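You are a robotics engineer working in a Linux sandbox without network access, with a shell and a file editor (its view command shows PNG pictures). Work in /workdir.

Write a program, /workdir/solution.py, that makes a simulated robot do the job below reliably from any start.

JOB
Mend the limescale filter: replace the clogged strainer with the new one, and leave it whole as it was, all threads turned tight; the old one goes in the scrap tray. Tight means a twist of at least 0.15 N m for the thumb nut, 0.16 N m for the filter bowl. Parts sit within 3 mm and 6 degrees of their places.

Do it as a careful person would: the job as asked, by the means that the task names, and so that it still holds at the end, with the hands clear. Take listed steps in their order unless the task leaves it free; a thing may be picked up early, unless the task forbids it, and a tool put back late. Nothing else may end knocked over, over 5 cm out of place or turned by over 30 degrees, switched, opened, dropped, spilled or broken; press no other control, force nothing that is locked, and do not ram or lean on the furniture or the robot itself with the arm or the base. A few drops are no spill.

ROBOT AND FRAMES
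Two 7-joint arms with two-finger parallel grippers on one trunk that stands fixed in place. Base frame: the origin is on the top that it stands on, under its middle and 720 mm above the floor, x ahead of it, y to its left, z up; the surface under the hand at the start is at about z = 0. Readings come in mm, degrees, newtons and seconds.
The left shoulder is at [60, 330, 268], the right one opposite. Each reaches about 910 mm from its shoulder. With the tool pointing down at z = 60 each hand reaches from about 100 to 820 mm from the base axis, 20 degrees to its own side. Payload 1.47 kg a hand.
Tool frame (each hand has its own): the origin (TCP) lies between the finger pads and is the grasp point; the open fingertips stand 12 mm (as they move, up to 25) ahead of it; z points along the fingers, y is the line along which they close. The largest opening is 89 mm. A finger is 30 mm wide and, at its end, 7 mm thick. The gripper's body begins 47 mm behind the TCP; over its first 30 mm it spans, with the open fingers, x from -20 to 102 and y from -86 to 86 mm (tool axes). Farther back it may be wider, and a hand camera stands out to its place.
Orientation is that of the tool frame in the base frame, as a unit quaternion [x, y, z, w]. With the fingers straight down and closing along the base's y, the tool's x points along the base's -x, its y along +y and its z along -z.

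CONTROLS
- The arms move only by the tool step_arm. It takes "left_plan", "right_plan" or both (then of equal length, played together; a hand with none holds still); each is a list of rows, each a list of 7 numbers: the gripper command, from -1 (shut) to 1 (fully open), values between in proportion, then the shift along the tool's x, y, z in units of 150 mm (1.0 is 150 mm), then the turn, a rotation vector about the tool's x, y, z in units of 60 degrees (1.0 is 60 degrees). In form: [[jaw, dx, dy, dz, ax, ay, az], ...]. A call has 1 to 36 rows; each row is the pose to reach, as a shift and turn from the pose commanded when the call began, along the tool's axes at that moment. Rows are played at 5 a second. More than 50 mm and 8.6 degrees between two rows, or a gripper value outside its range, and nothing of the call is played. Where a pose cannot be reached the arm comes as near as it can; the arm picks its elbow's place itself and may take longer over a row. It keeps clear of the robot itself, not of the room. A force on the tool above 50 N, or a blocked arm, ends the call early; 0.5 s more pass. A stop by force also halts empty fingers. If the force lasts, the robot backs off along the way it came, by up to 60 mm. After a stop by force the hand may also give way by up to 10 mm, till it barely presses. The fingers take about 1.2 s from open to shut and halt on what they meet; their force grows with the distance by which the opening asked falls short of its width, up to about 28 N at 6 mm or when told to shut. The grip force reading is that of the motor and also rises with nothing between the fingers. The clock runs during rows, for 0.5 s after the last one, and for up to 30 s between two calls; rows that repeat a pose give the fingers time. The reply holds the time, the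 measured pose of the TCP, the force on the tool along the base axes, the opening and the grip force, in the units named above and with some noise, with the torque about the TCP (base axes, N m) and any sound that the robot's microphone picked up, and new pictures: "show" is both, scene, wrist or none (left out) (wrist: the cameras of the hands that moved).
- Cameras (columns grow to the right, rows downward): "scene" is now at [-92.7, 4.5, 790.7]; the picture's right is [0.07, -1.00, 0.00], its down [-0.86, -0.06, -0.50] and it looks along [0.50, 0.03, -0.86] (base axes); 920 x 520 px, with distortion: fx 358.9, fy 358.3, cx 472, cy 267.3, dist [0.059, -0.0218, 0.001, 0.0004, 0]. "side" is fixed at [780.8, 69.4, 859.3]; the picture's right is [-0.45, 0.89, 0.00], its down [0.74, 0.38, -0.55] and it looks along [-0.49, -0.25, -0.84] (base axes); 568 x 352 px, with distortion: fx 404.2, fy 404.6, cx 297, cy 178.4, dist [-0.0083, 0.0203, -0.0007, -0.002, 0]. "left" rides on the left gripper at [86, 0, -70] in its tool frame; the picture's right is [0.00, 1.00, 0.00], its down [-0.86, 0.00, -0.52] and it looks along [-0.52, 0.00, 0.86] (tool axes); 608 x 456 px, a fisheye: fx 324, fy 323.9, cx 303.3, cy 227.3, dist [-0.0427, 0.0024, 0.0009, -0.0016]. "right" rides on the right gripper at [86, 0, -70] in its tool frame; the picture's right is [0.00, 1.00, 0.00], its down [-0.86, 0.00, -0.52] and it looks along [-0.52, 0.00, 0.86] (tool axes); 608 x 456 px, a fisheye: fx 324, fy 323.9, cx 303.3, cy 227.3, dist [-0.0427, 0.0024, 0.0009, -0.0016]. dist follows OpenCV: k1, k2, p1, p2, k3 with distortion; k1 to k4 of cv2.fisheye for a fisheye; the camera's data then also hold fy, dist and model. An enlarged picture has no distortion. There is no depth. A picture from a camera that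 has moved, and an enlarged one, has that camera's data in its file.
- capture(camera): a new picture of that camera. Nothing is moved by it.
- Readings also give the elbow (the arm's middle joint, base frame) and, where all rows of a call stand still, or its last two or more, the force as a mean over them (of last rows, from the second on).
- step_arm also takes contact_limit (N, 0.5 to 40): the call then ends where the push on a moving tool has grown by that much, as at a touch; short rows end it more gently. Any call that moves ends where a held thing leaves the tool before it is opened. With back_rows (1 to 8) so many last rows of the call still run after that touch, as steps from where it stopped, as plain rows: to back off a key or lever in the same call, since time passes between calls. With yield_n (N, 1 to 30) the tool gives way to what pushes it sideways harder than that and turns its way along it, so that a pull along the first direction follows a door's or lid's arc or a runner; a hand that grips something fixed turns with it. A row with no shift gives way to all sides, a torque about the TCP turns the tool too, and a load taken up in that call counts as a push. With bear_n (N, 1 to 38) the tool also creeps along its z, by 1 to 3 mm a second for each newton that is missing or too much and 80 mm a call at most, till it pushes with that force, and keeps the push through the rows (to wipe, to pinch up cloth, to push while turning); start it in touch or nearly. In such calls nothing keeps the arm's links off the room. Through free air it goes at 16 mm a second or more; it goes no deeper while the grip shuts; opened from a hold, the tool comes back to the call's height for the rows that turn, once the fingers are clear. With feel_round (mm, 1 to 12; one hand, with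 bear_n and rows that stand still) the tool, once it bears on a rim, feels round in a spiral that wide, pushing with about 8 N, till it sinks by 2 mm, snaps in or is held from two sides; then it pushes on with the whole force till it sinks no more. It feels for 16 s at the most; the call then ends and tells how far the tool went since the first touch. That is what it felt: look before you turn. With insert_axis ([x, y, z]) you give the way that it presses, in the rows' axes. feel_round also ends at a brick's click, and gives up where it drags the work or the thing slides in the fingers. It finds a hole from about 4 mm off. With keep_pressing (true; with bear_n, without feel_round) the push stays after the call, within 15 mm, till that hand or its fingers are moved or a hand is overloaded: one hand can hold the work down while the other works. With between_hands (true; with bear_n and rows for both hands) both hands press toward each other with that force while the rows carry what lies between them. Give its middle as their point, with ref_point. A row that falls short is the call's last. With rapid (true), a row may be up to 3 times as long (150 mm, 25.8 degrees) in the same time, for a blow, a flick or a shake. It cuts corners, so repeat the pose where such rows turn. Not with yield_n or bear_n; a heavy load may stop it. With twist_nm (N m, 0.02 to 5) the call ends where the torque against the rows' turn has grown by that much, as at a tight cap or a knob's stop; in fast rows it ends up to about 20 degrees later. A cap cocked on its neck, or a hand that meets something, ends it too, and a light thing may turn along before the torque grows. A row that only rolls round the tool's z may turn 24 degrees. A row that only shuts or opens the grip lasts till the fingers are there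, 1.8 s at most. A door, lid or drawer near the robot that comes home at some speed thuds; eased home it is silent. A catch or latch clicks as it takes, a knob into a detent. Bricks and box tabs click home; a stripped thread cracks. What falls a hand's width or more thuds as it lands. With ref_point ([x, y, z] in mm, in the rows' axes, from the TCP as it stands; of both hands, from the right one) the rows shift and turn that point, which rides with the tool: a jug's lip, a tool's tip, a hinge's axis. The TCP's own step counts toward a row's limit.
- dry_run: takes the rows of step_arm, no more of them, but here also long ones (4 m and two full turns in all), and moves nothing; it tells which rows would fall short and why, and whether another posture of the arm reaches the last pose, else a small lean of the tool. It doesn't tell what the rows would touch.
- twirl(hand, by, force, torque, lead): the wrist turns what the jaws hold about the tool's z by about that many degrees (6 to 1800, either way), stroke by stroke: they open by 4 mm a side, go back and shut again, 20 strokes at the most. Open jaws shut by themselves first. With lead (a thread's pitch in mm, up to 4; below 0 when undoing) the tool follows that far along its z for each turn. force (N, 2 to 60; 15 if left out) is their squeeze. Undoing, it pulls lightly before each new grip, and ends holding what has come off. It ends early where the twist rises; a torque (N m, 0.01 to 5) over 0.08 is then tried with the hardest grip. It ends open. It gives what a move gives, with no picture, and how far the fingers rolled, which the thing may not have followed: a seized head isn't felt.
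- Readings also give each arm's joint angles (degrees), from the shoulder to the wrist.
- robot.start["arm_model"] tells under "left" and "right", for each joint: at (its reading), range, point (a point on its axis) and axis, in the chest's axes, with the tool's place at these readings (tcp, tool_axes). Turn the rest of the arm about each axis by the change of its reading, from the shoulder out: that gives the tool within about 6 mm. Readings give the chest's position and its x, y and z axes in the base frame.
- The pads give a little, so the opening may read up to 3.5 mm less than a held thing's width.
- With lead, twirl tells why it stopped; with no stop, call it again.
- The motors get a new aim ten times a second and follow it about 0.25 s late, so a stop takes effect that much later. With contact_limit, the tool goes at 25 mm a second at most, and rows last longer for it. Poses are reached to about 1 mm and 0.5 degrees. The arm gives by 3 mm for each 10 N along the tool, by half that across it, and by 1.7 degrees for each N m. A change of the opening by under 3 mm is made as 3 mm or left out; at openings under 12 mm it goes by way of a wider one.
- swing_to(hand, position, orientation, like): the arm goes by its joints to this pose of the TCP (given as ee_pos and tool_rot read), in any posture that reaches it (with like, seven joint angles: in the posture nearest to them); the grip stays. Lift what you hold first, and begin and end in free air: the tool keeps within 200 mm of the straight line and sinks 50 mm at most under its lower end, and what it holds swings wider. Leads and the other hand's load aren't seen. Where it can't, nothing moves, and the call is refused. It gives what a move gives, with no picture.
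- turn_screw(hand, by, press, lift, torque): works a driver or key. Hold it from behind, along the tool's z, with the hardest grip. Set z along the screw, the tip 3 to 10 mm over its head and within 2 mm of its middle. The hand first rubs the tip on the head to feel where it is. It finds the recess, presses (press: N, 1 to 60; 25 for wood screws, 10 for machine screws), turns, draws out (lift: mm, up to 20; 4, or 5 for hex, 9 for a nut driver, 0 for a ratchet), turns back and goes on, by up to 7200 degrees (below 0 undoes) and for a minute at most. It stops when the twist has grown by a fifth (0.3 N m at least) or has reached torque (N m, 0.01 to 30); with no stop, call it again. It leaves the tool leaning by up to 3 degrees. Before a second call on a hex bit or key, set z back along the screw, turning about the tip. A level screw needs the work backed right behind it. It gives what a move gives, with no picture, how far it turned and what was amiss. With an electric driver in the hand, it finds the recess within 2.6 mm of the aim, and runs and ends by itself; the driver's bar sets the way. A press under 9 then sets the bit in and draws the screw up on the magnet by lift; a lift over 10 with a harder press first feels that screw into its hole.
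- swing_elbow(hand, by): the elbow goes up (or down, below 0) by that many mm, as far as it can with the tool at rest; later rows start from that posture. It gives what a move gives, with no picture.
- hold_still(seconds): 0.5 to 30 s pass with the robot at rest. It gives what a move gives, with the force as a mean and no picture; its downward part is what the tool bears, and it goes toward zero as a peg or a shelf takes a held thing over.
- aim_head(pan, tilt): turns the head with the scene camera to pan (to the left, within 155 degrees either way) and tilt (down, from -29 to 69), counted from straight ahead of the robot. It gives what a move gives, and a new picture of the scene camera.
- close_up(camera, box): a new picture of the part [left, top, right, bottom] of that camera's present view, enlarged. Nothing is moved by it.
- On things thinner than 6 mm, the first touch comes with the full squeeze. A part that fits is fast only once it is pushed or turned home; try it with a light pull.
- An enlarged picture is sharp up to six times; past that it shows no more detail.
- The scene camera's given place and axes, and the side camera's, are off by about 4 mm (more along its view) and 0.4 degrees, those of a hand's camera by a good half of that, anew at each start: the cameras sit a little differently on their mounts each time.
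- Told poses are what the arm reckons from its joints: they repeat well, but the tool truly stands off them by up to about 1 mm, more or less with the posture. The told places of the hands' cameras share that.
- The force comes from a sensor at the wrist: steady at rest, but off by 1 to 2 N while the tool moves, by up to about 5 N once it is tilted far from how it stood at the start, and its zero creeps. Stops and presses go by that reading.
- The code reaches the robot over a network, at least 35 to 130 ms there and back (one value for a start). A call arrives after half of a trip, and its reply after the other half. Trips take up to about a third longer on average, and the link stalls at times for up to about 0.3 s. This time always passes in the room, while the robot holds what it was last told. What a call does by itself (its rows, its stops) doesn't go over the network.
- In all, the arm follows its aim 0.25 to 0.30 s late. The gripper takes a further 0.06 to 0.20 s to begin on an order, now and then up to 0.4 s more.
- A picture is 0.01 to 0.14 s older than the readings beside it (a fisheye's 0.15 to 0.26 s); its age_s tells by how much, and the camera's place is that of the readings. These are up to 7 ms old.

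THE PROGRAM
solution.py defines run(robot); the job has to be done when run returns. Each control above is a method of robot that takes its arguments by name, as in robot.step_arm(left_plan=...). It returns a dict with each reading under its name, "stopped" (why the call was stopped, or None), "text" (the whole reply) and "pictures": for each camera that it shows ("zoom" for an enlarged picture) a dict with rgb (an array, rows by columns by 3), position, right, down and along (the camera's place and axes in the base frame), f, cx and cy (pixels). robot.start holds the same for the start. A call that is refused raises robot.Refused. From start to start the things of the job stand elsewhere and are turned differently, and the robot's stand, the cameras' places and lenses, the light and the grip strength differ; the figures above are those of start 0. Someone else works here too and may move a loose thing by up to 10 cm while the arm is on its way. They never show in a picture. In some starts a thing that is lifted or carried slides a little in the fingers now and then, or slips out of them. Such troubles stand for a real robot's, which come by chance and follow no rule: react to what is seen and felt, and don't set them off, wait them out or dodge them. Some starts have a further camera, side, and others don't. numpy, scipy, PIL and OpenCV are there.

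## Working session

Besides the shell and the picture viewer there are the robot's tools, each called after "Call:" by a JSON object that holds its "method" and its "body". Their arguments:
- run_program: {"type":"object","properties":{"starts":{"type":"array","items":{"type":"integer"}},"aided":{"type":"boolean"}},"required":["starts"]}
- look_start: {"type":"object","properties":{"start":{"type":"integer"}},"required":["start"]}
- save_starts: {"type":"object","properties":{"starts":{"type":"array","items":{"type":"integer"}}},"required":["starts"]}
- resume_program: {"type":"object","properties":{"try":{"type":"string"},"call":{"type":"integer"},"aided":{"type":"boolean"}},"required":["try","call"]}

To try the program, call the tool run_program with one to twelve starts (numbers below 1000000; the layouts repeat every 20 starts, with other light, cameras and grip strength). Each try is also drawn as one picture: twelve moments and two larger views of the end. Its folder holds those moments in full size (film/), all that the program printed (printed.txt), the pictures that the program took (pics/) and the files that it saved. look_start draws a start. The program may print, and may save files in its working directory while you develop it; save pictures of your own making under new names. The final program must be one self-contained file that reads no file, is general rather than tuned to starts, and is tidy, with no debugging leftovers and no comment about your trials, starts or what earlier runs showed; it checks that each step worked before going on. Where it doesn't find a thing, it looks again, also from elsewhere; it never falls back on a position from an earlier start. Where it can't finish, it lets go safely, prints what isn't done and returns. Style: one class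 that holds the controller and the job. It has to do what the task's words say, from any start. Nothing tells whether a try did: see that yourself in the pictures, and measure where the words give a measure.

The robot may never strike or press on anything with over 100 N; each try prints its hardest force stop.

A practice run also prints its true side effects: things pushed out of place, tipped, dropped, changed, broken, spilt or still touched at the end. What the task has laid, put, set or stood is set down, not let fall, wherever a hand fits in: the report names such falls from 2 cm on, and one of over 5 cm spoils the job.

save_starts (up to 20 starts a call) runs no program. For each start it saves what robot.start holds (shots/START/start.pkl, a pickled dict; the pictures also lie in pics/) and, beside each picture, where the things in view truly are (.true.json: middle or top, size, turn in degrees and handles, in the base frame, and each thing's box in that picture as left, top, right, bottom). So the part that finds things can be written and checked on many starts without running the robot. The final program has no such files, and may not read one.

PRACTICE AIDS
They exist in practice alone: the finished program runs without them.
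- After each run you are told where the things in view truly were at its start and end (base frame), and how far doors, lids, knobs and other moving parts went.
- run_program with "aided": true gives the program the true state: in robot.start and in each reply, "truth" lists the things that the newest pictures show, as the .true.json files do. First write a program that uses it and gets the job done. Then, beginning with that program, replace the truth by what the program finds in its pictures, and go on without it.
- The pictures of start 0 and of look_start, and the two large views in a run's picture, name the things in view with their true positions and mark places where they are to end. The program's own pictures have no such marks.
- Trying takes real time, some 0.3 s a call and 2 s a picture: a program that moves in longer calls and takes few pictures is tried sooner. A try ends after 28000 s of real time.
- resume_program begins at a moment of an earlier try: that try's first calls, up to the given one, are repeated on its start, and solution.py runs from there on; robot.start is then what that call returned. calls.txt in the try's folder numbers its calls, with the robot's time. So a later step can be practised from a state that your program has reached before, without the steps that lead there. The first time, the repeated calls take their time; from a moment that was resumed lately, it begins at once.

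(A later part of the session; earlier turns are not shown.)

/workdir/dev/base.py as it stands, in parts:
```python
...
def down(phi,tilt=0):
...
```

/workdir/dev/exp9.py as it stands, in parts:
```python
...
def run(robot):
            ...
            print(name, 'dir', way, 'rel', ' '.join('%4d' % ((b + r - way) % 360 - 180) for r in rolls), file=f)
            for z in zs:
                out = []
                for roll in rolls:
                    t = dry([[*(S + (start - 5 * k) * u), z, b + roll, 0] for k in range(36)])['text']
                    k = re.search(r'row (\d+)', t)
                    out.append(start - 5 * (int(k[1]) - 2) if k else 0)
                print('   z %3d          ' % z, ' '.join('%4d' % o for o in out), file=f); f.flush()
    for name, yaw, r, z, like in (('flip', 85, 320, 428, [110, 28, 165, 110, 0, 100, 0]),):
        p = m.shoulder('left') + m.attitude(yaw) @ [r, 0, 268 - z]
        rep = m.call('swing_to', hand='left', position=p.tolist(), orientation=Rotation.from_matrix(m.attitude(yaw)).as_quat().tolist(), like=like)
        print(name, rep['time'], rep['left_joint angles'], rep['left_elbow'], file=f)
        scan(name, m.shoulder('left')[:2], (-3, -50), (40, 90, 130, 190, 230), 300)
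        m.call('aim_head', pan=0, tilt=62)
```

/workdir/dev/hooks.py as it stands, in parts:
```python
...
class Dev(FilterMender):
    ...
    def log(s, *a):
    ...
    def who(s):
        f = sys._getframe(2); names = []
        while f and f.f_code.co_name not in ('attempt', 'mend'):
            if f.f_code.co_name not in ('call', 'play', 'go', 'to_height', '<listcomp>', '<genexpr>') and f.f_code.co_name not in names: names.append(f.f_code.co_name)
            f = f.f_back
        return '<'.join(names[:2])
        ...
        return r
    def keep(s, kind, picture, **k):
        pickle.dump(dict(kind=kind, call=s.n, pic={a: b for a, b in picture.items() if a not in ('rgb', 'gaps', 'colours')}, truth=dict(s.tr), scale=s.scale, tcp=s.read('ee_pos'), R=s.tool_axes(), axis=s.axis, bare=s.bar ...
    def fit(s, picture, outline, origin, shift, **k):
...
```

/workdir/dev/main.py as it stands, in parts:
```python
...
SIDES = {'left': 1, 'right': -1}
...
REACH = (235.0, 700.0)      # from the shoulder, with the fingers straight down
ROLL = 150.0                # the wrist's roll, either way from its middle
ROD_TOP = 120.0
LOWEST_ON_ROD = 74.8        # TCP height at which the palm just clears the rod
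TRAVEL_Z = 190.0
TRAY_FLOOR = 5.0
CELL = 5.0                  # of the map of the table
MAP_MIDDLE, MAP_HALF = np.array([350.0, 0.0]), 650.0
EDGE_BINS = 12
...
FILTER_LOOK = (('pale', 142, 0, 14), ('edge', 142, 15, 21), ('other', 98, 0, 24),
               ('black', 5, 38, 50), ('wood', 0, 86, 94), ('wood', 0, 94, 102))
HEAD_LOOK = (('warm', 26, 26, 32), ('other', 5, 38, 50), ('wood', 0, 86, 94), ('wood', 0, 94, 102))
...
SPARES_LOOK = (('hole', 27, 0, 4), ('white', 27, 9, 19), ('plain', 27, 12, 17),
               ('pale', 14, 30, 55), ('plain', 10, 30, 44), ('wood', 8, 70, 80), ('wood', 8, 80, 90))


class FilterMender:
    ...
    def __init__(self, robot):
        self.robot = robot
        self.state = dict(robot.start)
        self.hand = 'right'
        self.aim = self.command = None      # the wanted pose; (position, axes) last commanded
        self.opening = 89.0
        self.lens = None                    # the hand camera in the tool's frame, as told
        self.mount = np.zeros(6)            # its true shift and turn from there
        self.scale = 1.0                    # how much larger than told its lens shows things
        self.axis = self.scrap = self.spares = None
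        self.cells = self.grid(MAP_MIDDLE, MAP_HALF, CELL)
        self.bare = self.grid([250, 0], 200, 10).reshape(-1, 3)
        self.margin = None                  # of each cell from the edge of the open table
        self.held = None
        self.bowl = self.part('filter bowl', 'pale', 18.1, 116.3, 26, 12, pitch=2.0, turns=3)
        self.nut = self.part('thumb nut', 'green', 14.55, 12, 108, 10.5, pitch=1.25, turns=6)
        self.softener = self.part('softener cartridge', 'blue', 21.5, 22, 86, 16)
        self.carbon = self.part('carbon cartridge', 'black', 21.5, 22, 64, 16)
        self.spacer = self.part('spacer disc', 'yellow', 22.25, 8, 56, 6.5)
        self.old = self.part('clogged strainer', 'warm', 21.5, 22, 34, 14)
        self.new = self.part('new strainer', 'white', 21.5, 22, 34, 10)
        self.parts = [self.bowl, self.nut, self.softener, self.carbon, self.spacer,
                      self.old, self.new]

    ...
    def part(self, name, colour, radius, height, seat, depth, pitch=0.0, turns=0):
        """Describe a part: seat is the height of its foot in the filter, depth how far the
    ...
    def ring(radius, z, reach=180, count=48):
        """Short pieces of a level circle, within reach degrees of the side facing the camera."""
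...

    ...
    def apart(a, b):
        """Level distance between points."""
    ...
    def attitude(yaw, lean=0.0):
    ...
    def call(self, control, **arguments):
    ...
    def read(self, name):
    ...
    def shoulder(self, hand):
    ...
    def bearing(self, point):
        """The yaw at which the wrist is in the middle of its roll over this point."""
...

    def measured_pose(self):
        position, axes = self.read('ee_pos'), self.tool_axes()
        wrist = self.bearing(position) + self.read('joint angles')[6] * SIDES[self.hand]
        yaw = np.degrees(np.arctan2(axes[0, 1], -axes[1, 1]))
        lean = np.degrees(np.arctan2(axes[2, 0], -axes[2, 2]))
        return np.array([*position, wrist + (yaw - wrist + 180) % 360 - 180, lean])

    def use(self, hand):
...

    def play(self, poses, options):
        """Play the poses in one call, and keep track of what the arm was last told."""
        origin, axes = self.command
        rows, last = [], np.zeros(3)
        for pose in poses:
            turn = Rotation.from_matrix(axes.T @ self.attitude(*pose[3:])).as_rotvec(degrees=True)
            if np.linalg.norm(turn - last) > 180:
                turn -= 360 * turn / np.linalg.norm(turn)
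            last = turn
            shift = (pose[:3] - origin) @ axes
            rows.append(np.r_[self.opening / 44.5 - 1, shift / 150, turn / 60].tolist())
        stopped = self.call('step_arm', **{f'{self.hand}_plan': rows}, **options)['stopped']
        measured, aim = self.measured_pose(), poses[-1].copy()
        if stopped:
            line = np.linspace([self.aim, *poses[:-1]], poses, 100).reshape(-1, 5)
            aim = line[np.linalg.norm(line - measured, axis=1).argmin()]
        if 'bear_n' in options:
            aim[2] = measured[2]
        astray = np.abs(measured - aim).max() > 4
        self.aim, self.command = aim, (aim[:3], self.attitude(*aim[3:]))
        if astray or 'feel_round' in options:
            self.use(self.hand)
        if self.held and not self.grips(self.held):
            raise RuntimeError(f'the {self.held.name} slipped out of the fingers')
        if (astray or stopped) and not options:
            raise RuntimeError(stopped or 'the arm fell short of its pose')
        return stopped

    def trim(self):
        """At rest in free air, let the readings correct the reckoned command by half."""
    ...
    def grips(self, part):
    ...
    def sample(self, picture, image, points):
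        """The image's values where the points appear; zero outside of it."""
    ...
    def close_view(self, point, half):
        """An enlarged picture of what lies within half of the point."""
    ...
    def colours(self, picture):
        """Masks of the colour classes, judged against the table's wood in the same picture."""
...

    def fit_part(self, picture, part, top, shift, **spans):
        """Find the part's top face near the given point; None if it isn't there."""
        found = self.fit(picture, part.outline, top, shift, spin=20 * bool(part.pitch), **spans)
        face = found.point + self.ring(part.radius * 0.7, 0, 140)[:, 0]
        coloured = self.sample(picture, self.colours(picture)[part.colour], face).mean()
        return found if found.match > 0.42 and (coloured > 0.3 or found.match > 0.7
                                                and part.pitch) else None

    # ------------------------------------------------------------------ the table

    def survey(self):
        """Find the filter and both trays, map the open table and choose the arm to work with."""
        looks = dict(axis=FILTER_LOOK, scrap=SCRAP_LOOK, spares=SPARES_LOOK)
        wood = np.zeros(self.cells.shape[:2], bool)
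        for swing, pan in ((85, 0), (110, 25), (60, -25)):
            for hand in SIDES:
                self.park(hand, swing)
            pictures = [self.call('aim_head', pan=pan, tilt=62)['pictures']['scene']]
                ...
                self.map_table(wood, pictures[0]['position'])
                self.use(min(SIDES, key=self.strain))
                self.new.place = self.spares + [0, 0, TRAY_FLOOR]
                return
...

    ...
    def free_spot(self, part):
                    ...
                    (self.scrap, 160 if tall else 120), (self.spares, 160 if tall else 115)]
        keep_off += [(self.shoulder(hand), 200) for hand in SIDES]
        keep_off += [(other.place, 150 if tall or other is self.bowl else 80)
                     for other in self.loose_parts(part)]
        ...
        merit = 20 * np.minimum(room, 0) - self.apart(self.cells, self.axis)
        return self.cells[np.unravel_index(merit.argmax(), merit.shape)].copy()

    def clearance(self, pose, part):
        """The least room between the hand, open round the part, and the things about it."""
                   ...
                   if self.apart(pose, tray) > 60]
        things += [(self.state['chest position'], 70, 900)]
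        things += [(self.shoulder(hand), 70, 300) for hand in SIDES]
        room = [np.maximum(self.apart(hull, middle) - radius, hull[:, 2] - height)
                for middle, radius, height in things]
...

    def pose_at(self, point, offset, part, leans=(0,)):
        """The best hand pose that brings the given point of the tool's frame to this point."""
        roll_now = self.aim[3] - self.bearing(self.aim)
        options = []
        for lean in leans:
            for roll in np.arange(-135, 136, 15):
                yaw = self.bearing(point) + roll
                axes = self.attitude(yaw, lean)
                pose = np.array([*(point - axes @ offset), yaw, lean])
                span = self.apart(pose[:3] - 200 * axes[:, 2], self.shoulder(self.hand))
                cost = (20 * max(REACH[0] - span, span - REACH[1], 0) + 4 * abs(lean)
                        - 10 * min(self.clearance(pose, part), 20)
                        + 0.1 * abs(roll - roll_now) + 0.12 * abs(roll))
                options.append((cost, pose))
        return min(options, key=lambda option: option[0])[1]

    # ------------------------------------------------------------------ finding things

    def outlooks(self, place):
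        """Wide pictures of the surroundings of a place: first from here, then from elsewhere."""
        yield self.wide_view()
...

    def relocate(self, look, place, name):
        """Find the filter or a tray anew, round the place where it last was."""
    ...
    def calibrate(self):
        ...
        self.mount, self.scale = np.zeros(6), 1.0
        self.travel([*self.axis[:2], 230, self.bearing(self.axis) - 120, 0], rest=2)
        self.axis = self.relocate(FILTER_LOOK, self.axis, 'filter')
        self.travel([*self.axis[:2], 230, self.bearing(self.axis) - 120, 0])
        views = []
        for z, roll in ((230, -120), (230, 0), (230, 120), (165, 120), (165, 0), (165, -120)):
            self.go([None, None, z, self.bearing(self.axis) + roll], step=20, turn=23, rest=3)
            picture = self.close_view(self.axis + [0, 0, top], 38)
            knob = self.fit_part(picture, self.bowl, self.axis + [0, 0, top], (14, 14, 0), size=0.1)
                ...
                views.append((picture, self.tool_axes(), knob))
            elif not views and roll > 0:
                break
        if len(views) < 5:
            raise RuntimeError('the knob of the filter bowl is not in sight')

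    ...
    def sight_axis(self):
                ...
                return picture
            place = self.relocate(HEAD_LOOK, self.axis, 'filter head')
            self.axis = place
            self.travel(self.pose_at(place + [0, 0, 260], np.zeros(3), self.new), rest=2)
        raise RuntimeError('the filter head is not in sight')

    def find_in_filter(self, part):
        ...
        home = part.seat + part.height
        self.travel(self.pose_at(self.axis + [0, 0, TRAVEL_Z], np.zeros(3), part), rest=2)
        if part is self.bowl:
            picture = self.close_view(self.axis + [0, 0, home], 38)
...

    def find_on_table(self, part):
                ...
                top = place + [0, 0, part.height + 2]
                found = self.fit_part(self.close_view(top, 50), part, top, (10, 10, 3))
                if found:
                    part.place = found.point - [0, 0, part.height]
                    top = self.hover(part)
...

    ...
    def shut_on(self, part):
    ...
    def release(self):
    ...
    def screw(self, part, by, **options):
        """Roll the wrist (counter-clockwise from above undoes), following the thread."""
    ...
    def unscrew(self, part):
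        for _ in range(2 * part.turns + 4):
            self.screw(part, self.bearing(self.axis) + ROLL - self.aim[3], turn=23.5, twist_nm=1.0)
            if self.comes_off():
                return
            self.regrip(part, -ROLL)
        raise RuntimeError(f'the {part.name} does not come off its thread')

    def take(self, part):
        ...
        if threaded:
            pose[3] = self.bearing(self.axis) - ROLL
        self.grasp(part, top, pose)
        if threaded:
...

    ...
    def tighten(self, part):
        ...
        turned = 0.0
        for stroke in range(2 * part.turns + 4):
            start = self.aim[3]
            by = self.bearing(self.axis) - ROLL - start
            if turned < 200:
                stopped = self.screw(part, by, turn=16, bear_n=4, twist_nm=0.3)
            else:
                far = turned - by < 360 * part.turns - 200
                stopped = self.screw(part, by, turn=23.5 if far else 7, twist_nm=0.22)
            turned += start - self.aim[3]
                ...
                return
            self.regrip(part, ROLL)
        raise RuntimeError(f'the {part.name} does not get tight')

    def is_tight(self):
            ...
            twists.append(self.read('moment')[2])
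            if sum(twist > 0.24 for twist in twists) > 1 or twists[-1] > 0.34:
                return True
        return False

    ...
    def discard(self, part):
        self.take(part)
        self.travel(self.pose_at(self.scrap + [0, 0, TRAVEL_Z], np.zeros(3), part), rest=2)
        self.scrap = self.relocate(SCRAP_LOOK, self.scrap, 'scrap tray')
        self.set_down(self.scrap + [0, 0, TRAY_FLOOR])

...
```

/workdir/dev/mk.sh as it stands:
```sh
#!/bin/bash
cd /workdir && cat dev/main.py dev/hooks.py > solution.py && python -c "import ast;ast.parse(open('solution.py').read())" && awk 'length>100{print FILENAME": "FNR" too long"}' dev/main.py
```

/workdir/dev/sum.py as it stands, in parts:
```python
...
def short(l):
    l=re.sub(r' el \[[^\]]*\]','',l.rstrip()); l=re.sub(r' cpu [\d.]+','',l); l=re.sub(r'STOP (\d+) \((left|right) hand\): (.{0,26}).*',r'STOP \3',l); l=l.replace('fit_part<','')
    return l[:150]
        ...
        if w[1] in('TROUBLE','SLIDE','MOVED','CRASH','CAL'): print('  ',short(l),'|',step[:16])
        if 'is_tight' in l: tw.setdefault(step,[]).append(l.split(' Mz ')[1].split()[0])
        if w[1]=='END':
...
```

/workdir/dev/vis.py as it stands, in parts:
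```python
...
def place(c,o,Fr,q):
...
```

Call:
{"method": "run_program", "body": {"starts": [5], "aided": true}}

```text
start 5: the program crashed; ended at 16 s after 6 calls; force stops 0; side effects: none; picture: runs/014_start5/film.png
truly, at the start (base frame, mm): filter head middle [214.0, 126.0, 60.0], turned -78.0 degrees; new strainer middle [255.0, 308.0, 16.0], turned -71.0 degrees; spacer disc middle [214.0, 126.0, 60.0], turned -78.0 degrees; carbon cartridge middle [214.0, 126.0, 75.0], turned -78.0 degrees; softener cartridge middle [214.0, 126.0, 97.0], turned -78.0 degrees; thumb nut middle [214.0, 126.0, 114.0], turned -78.0 degrees; filter bowl middle [214.0, 126.0, 84.0], turned -78.0 degrees; clogged strainer middle [214.0, 126.0, 45.0], turned -78.0 degrees; filter scrap tray top [279.0, -137.0, 5.0], turned -99.0 degrees; limescale filter leaflet middle [519.0, 116.0, 133.0], turned -88.0 degrees; spares tray middle [255.0, 308.0, 8.0], turned -71.0 degrees; scrap tray middle [279.0, -137.0, 13.0], turned -99.0 degrees
truly, at the end (base frame, mm): filter head middle [214.0, 126.0, 60.0], turned -78.0 degrees; new strainer middle [255.0, 308.0, 16.0], turned -71.0 degrees; spacer disc middle [214.0, 126.0, 60.0], turned -78.0 degrees; carbon cartridge middle [214.0, 126.0, 75.0], turned -78.0 degrees; softener cartridge middle [214.0, 126.0, 97.0], turned -78.0 degrees; thumb nut middle [214.0, 126.0, 114.0], turned -78.0 degrees; filter bowl middle [214.0, 126.0, 84.0], turned -78.0 degrees; clogged strainer middle [214.0, 126.0, 45.0], turned -78.0 degrees; filter scrap tray top [279.0, -137.0, 5.0], turned -99.0 degrees; limescale filter leaflet middle [519.0, 116.0, 133.0], turned -88.0 degrees; spares tray middle [255.0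, 308.0, 8.0], turned -71.0 degrees; scrap tray middle [279.0, -137.0, 13.0], turned -99.0 degrees
Traceback (most recent call last):
  File "solution.py", line 898, in run
    rep = m.call('swing_to', hand='left', position=p.tolist(), orientation=Rotation.from_matrix(m.attitude(yaw)).as_quat().tolist(), like=like)
  File "solution.py", line 128, in call
    reply = getattr(self.robot, control)(**arguments)
Refused: it found no way there; nothing moved
```

```bash
cd /workdir && cat runs/014_start5/log.txt; head -12 runs/014_start5/calls.txt
```

```text
1 1.5 s step_arm
2 5.3 s swing_to
3 6.7 s step_arm
4 10.4 s swing_to
5 16.4 s step_arm
```

View /workdir/runs/014_start5/film.png

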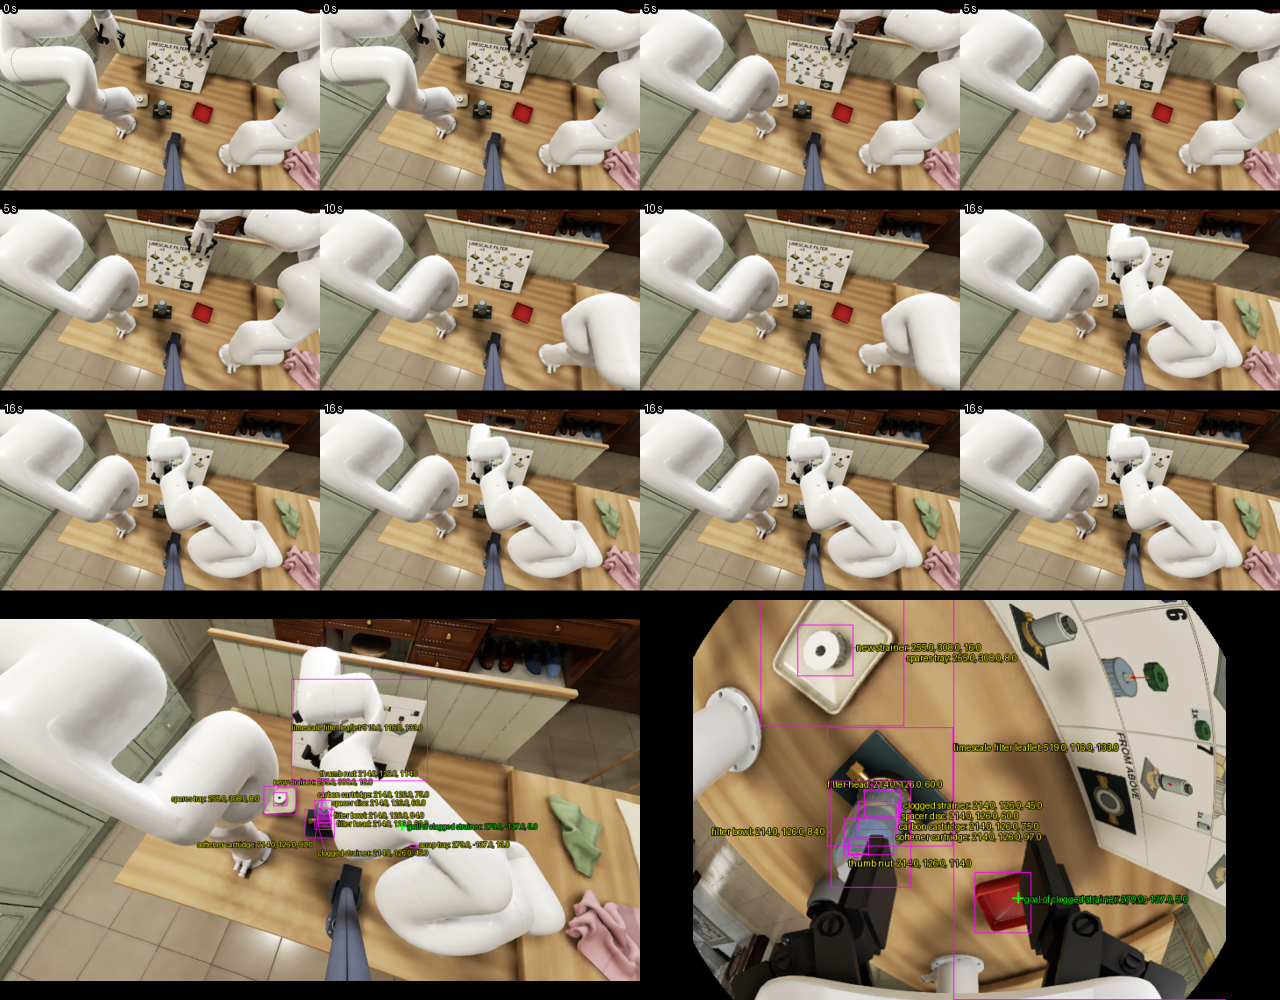

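```bash
cd /workdir && python - <<'E'
s=open('dev/exp9.py').read()
s=s.replace("[110, 28, 165, 110, 0, 100, 0]","[75, 28, -160, 110, 0, 100, 0]")
s=s.replace("""        rep = m.call('swing_to', hand='left', position=p.tolist(), orientation=Rotation.from_matrix(m.attitude(yaw)).as_quat().tolist(), like=like)
""","""        q = Rotation.from_matrix(m.attitude(yaw)).as_quat().tolist()
        try: rep = m.call('swing_to', hand='left', position=p.tolist(), orientation=q, like=like)
        except robot.Refused as e:
            print('refused', e, file=f)
            for r2, lk in ((460, [-85, 0, 0, 110, 0, 70, 0]), (460, [75, 0, -160, 110, 0, 70, 0]), (r, like)):
                rep = m.call('swing_to', hand='left', position=(m.shoulder('left') + m.attitude(yaw) @ [r2, 0, 268 - z]).tolist(), orientation=q, like=lk)
                print(rep['left_joint angles'], file=f)
""")
open('dev/exp9.py','w').write(s)
E
cat dev/main.py dev/exp9.py > solution.py
```

```text
(no output)
```

Call:
{"method": "run_program", "body": {"starts": [5], "aided": true}}

```text
start 5: the program ran to its end; ended at 28 s after 117 calls; force stops 0; side effects: none; picture: runs/015_start5/film.png
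truly, at the start (base frame, mm): filter head middle [214.0, 126.0, 60.0], turned -78.0 degrees; new strainer middle [255.0, 308.0, 16.0], turned -71.0 degrees; spacer disc middle [214.0, 126.0, 60.0], turned -78.0 degrees; carbon cartridge middle [214.0, 126.0, 75.0], turned -78.0 degrees; softener cartridge middle [214.0, 126.0, 97.0], turned -78.0 degrees; thumb nut middle [214.0, 126.0, 114.0], turned -78.0 degrees; filter bowl middle [214.0, 126.0, 84.0], turned -78.0 degrees; clogged strainer middle [214.0, 126.0, 45.0], turned -78.0 degrees; filter scrap tray top [279.0, -137.0, 5.0], turned -99.0 degrees; limescale filter leaflet middle [519.0, 116.0, 133.0], turned -88.0 degrees; spares tray middle [255.0, 308.0, 8.0], turned -71.0 degrees; scrap tray middle [279.0, -137.0, 13.0], turned -99.0 degrees
truly, at the end (base frame, mm): filter head middle [214.0, 126.0, 60.0], turned -78.0 degrees; new strainer middle [255.0, 308.0, 16.0], turned -71.0 degrees; spacer disc middle [214.0, 126.0, 60.0], turned -78.0 degrees; carbon cartridge middle [214.0, 126.0, 75.0], turned -78.0 degrees; softener cartridge middle [214.0, 126.0, 97.0], turned -78.0 degrees; thumb nut middle [214.0, 126.0, 114.0], turned -78.0 degrees; filter bowl middle [214.0, 126.0, 84.0], turned -78.0 degrees; clogged strainer middle [214.0, 126.0, 45.0], turned -78.0 degrees; filter scrap tray top [279.0, -137.0, 5.0], turned -99.0 degrees; limescale filter leaflet middle [519.0, 116.0, 133.0], turned -88.0 degrees; spares tray middle [255.0, 308.0, 8.0], turned -71.0 degrees; scrap tray middle [279.0, -137.0, 13.0], turned -99.0 degrees
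```

```bash
cd /workdir && cat runs/015_start5/log.txt; head -7 runs/015_start5/calls.txt; cp $(ls runs/015_start5/pics/*scene.png | tail -1) v/a.png
```

```text
flip 20.5 [69.1, 28.8, -162.9, 109.2, 8.3, 98.2, -9.6] [109.2, 245.1, 548.8]
flip dir -3 rel  105  135  165 -164 -134 -104  -74  -44  -14   15   45
   z  40            160  140  135  135  130  160  160  135  185  180  135
   z  90            170  165  165  160  155  155  155  155  175  175  155
   z 130            175  175  170  170  165  165  165  165  170  170  165
   z 190            305  305  305  305  305  305  305  305  305  305  305
   z 230            305  305  305  305  305  305  305  305  305  305  305
flip dir -50 rel  155 -174 -144 -114  -84  -54  -24    5   35   65   95
   z  40              0    0    0  150  150    0  165  175  135  150  150
   z  90            145  145  145  145  145  145  160  175  145  145  145
   z 130            165  160  160  160  160  160  165  175  165  165  160
   z 190            215  215  215  215  215  215  215  215  215  215  210
   z 230            225  225  225  225  225  225  225  225  225  220  220
1 1.4 s step_arm
2 5.3 s swing_to
3 6.7 s step_arm
4 10.4 s swing_to
5 15.8 s step_arm
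6 20.5 s swing_to
7 20.5 s dry_run
```

View /workdir/v/a.png

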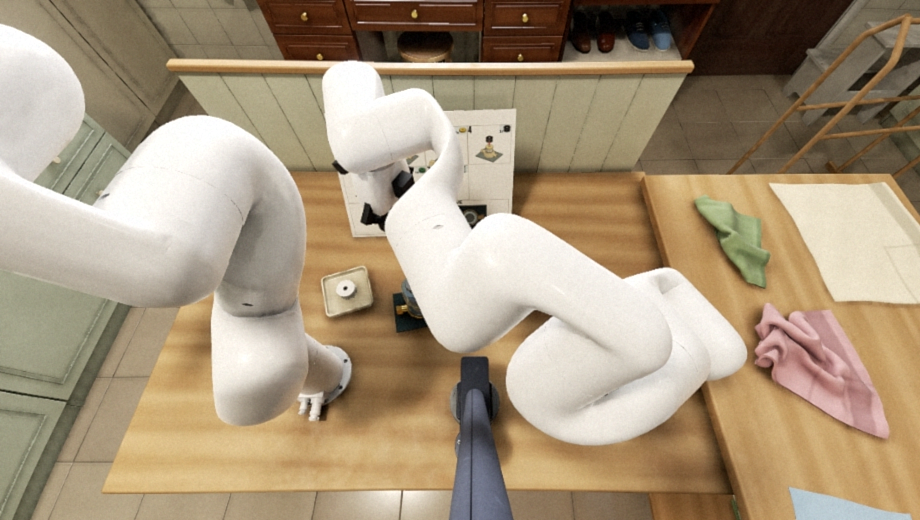

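```bash
cd /workdir && cp dev/main.py dev/main_v1.py && cat > /tmp/ed.py <<'E'
import re
class Ed:
    def __init__(s,p='/workdir/dev/main.py'): s.p=p; s.t=open(p).read()
    def rep(s,a,b,n=1):
        assert s.t.count(a)==n,(s.t.count(a),a); s.t=s.t.replace(a,b)
    def fn(s,name,new):
        m=re.search(r'(    @staticmethod\n)?    def %s\(.*?(?=\n    (def |@staticmethod|# ---)|\n\ndef run)'%name,s.t,re.S); assert m,name
        s.t=s.t[:m.start()]+(new.strip('\n')+'\n' if new.strip() else '')+s.t[m.end()+(not new.strip()):]
    def save(s): open(s.p,'w').write(s.t)
E
cat > /tmp/e1.py <<'E'
import sys; sys.path.insert(0,'/tmp')
from ed import Ed
e=Ed()
e.rep("""               ('pale', 14, 30, 55), ('plain', 10, 30, 44), ('wood', 8, 70, 80), ('wood', 8, 80, 90))""","""               ('pale', 14, 30, 55), ('plain', 10, 30, 44), ('wood', 8, 70, 80),
               ('wood', 8, 80, 90))""")
e.fn('go','''
    def path(self, goals, step, turn, roll):
        """The poses, a row apart, that lead through the goals (None keeps a value)."""
        path = [self.aim]
        for goal in goals:
            start, end = path[-1], path[-1].copy()
            for index, value in enumerate(goal):
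                end[index] = end[index] if value is None else value
            shift, angle = np.linalg.norm((end - start)[:3]), np.linalg.norm((end - start)[3:])
            only_rolls = shift < 2 and max(abs(start[4]), abs(end[4])) < 0.01
            rows = max(shift / step, angle / (roll if only_rolls else min(roll, turn)), 1)
            path += list(np.linspace(start, end, int(np.ceil(rows)) + 1)[1:])
        return path[1:]

    def plan(self, poses):
        """The poses as rows, counted from the pose that the arm was last told."""
        origin, axes = self.command
        rows, last = [], np.zeros(3)
        for pose in poses:
            turn = Rotation.from_matrix(axes.T @ self.attitude(*pose[3:])).as_rotvec(degrees=True)
            if np.linalg.norm(turn - last) > 180:
                turn -= 360 * turn / np.linalg.norm(turn)
            last = turn
            shift = (pose[:3] - origin) @ axes
            rows.append(np.r_[self.opening / 44.5 - 1, shift / 150, turn / 60].tolist())
        return {f'{self.hand}_plan': rows}

    def reaches(self, *goals):
        reply = self.robot.dry_run(**self.plan(self.path(goals, 100, 40, 40)))
        return 'fall short' not in reply['text']

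    def go(self, *goals, step=40.0, roll=23.5, rest=0, **options):
        """Move through the goals; return why the move stopped, if it did."""
        poses = self.path(goals, step, 8.0, roll)
        poses += poses[-1:] * rest
        for first in range(0, len(poses), 36):
            stopped = self.play(poses[first:first + 36], options)
            if stopped:
                return stopped
        if rest and not options:
            self.trim()
        return None
''')
e.fn('play','''
    def play(self, poses, options):
        """Play the poses in one call, and keep track of what the arm was last told."""
        stopped = self.call('step_arm', **self.plan(poses), **options)['stopped']
        measured, aim = self.measured_pose(), poses[-1].copy()
        if stopped:
            line = np.linspace([self.aim, *poses[:-1]], poses, 100).reshape(-1, 5)
            aim = line[np.linalg.norm(line - measured, axis=1).argmin()]
        if 'bear_n' in options:
            aim[2] = measured[2]
        miss = np.abs(measured - aim).max()
        self.aim, self.command = aim, (aim[:3], self.attitude(*aim[3:]))
        if miss > 4 or 'feel_round' in options:
            self.use(self.hand)
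        if self.held and not self.grips(self.held):
            raise RuntimeError(f'the {self.held.name} slipped out of the fingers')
        if (miss > 12 or stopped) and not options:
            raise RuntimeError(stopped or 'the arm fell short of its pose')
        return stopped
''')
e.fn('travel','''
    def route(self, pose):
        """Rise until all that hangs from the hand clears the work, cross over, and come down.

        The wrist does a long roll at the end of the crossing that is farther from the idle arm.
        """
        hanging = self.held.offset[2] + self.held.height if self.held else 0
        z = max(TRAVEL_Z, ROD_TOP + 12 + hanging, pose[2])
        up, over = [*self.aim[:2], max(z, self.aim[2]), self.aim[3], 0], [*pose[:2], z, pose[3], 0]
        roll = self.roll(over) - self.roll(up)
        if abs(roll) < 70:
            return [up[:3], [*over[:4], pose[4]], pose]
        idle = self.shoulder(self.idle_hand())
        if self.apart(up, idle) > self.apart(over, idle):
            return [up[:3], up, [*up[:3], up[3] + roll], [*over[:4], pose[4]], pose]
        return [up[:3], [*over[:3], over[3] - roll, 0], over, [*over[:4], pose[4]], pose]

    def travel(self, pose, rest=1):
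        self.go(*self.route(pose), rest=rest)

    def roll_limit(self, way):
        """The farthest yaw that the wrist can roll to here: way 1 undoes a thread, -1 tightens."""
        yaws = np.linspace(self.bearing(self.aim) + way * ROLL, self.aim[3], 10)
        return next((yaw for yaw in yaws if self.reaches([None, None, None, yaw])), self.aim[3])
''')
e.fn('park','''
    def park(self, hand, swing, posture=None):
        """Put an empty hand up beside its shoulder, out of the head camera's view."""
        self.use(hand)
        shoulder, yaw = self.shoulder(hand), swing * SIDES[hand]
        if self.aim[2] < PARK_Z - 20:
            span = min(self.apart(self.aim, shoulder), 540)
            self.go([*(shoulder + self.attitude(self.bearing(self.aim))[:, 0] * span)[:2], PARK_Z])
        position = [*(shoulder + self.attitude(yaw)[:, 0] * 280)[:2].tolist(), PARK_Z]
        try:
            self.call('swing_to', hand=hand, position=position,
                      orientation=Rotation.from_matrix(self.attitude(yaw)).as_quat().tolist(),
                      like=posture or [-swing, -30, 0, 110, 0, 100, 0])
        except self.robot.Refused:
            self.travel([*position, yaw, 0])
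''')
e.rep("TRAVEL_Z = 190.0\n","TRAVEL_Z = 190.0\nPARK_Z = 430.0\nTUCKED = [125, 33, -170, 113, 0, 100, 0]    # the left arm with its shoulder housing turned away\n")
e.rep('''    def measured_pose(self):''','''    def roll(self, pose):
        return pose[3] - self.bearing(pose)

    def idle_hand(self):
        return 'left' if self.hand == 'right' else 'right'

    def measured_pose(self):''')
e.rep("((85, 0), (110, 25), (60, -25))","((45, 0), (85, 25), (70, -25))")
e.rep("""                self.use(min(SIDES, key=self.strain))
""","""                self.choose_arm()
""")
e.fn('strain','''
    def choose_arm(self):
        """Work with the arm that keeps farther from the ends of its reach; tuck the other away."""
        spans = {hand: self.apart([self.axis, self.scrap, self.spares], self.shoulder(hand))
                 for hand in SIDES}
        strain = {hand: max(np.maximum(REACH[0] - span, span - REACH[1]) + [60, 0, 0])
                  for hand, span in spans.items()}
        hand = min(strain, key=strain.get)
        if hand == 'right' and min(spans['left']) < 280:
            self.park('left', 45, TUCKED)
        self.use(hand)
''')
e.rep("""        keep_off += [(self.shoulder(hand), 200) for hand in SIDES]
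""","""        keep_off += [(self.shoulder(self.idle_hand()), 270)]
        keep_off += [(spot, 60) for spot in self.tried_spots]
""")
e.rep("""        return self.cells[np.unravel_index(merit.argmax(), merit.shape)].copy()""","""        self.tried_spots.append(self.cells[np.unravel_index(merit.argmax(), merit.shape)])
        return self.tried_spots[-1].copy()""")
e.rep("""        self.held = None
        self.bowl =""","""        self.tried_spots = []
        self.held = None
        self.bowl =""")
e.rep("""        things += [(self.state['chest position'], 70, 900)]
        things += [(self.shoulder(hand), 70, 300) for hand in SIDES]
""","""        things += [(self.state['chest position'], 40, 200), (self.shoulder(self.hand), 70, 300),
                   (self.shoulder(self.idle_hand()), 100, 600)]
""")
e.fn('pose_at','''
    def pose_at(self, point, offset, part, leans=(0,)):
        """The best hand pose in reach that brings a point of the tool's frame to this point."""
        options = []
        for lean in leans:
            for roll in np.arange(-135, 136, 15):
                yaw = self.bearing(point) + roll
                axes = self.attitude(yaw, lean)
                pose = np.array([*(point - axes @ offset), yaw, lean])
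                span = self.apart(pose[:3] - 200 * axes[:, 2], self.shoulder(self.hand))
                change = abs(roll - self.roll(self.aim))
                cost = (20 * max(REACH[0] - span, span - REACH[1], 0) + 4 * abs(lean)
                        - 10 * min(self.clearance(pose, part), 20)
                        + 30 * (change > 10) + 0.15 * change + 0.05 * abs(roll))
                options.append((cost, pose))
        for _, pose in sorted(options, key=lambda option: option[0])[:30]:
            if self.reaches(*self.route(pose)):
                return pose
        raise RuntimeError(f'the place for the {part.name} is out of reach')
''')
e.fn('fit_part','''
    def fit_part(self, picture, part, top, shift, **spans):
        """Find the part's top face near the given point; None if it isn't there."""
        found = self.fit(picture, part.outline, top, shift, spin=20 * bool(part.pitch), **spans)
        return found if found.match > 0.45 else None

    def has_colour(self, picture, part, top):
        """Whether the top face, or the wall below it where that glares, has the part's colour."""
        face = top + self.ring(part.radius * 0.7, 0)[:, 0]
        wall = top + self.ring(part.radius, -5)[:, 0]
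        wall = wall[self.apart(wall, picture['position']) < self.apart(top, picture['position'])]
        mask = self.colours(picture)[part.colour]
        return any(self.sample(picture, mask, points).sum() > 0.3 * len(points)
                   for points in (face, wall))
''')
e.rep("""                found = self.fit_part(self.close_view(top, 50), part, top, (10, 10, 3))
                if found:
""","""                close = self.close_view(top, 50)
                found = self.fit_part(close, part, top, (20, 20, 3))
                if found and self.has_colour(close, part, found.point):
""")
e.rep("""        self.travel([*self.axis[:2], 230, self.bearing(self.axis) - 120, 0], rest=2)
        self.axis = self.relocate(FILTER_LOOK, self.axis, 'filter')
        self.travel([*self.axis[:2], 230, self.bearing(self.axis) - 120, 0])
        views = []
        for z, roll in ((230, -120), (230, 0), (230, 120), (165, 120), (165, 0), (165, -120)):
            self.go([None, None, z, self.bearing(self.axis) + roll], step=20, turn=23, rest=3)
""","""        self.stand_over(self.axis, 230)
        self.axis = self.relocate(FILTER_LOOK, self.axis, 'filter')
        self.stand_over(self.axis, 230)
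        yaws = np.linspace(self.roll_limit(-1), self.roll_limit(1), 11)[[1, 5, 9, 9, 5, 1]]
        views = []
        for z, yaw in zip([230] * 3 + [165] * 3, yaws):
            if z < 200 and not views:
                break
            self.go([None, None, z, yaw], step=20, rest=3)
""")
e.rep("""            elif not views and roll > 0:
                break
""","")
e.rep("""            place = self.relocate(HEAD_LOOK, self.axis, 'filter head')
            self.axis = place
            self.travel(self.pose_at(place + [0, 0, 260], np.zeros(3), self.new), rest=2)
""","""            self.axis = self.relocate(HEAD_LOOK, self.axis, 'filter head')
            self.stand_over(self.axis, 260 if self.held is self.bowl else TRAVEL_Z)
""")
e.rep("""        self.travel(self.pose_at(self.axis + [0, 0, TRAVEL_Z], np.zeros(3), part), rest=2)
""","""        self.stand_over(self.axis)
""")
e.rep("""        self.travel(self.pose_at(self.scrap + [0, 0, TRAVEL_Z], np.zeros(3), part), rest=2)
""","""        self.stand_over(self.scrap)
""")
e.rep('''    def outlooks(self, place):''','''    def stand_over(self, place, z=TRAVEL_Z):
        self.travel(self.pose_at(np.array([*place[:2], z]), np.zeros(3), self.new), rest=2)

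    def outlooks(self, place):''')
e.fn('regrip','''
    def regrip(self, part, way):
        """Take a new hold of a threaded part, with the wrist rolled back for turning that way."""
        self.release()
        self.go([*self.axis[:2], None, None, 0], [None, None, None, self.roll_limit(-way)])
        self.shut_on(part)
''')
e.rep("""            self.screw(part, self.bearing(self.axis) + ROLL - self.aim[3], turn=23.5, twist_nm=1.0)""","""            self.screw(part, self.roll_limit(1) - self.aim[3], twist_nm=1.0)""")
e.rep("self.regrip(part, -ROLL)","self.regrip(part, 1)")
e.rep("self.regrip(part, ROLL)","self.regrip(part, -1)")
e.rep("            pose[3] = self.bearing(self.axis) - ROLL\n","            pose[3] = self.roll_limit(-1)\n")
e.rep("by = self.bearing(self.axis) - ROLL - start","by = self.roll_limit(-1) - start")
e.rep("turn=16, bear_n","roll=16, bear_n")
e.rep("turn=23.5 if far","roll=23.5 if far")
e.rep("for stroke in range(2 * part.turns + 4)","for _ in range(2 * part.turns + 4)")
e.rep("""            if sum(twist > 0.24 for twist in twists) > 1 or twists[-1] > 0.34:
                return True
        return False""","""            if sum(twist > 0.24 for twist in twists) > 1 or twists[-1] > 0.34:
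                return True
        return np.median(twists) > 0.19""")
e.save()
h=Ed('/workdir/dev/hooks.py')
h.rep("    def keep(s,","""    def reaches(s, *goals):
        r = s.robot.dry_run(**s.plan(s.path(goals, 100, 40, 40))); s.n += 1; ok = 'fall short' not in r['text']
        if not ok: s.log(s.n, 'SHORT', s.who(), s.path(goals, 100, 40, 40)[-1], r['text'].split('(', 1)[-1][:90])
        return ok
    def keep(s,""")
h.rep("'to_height', ","'to_height', 'stand_over', ")
h.save()
E
python /tmp/e1.py && dev/mk.sh; sed -i "s/        if 'is_tight' in l:/        if w[1]=='SHORT': tw.setdefault('      SHORT '+step[:14],[]).append(w[0])\n        if 'is_tight' in l:/" dev/sum.py
```

```text
(no output)
```

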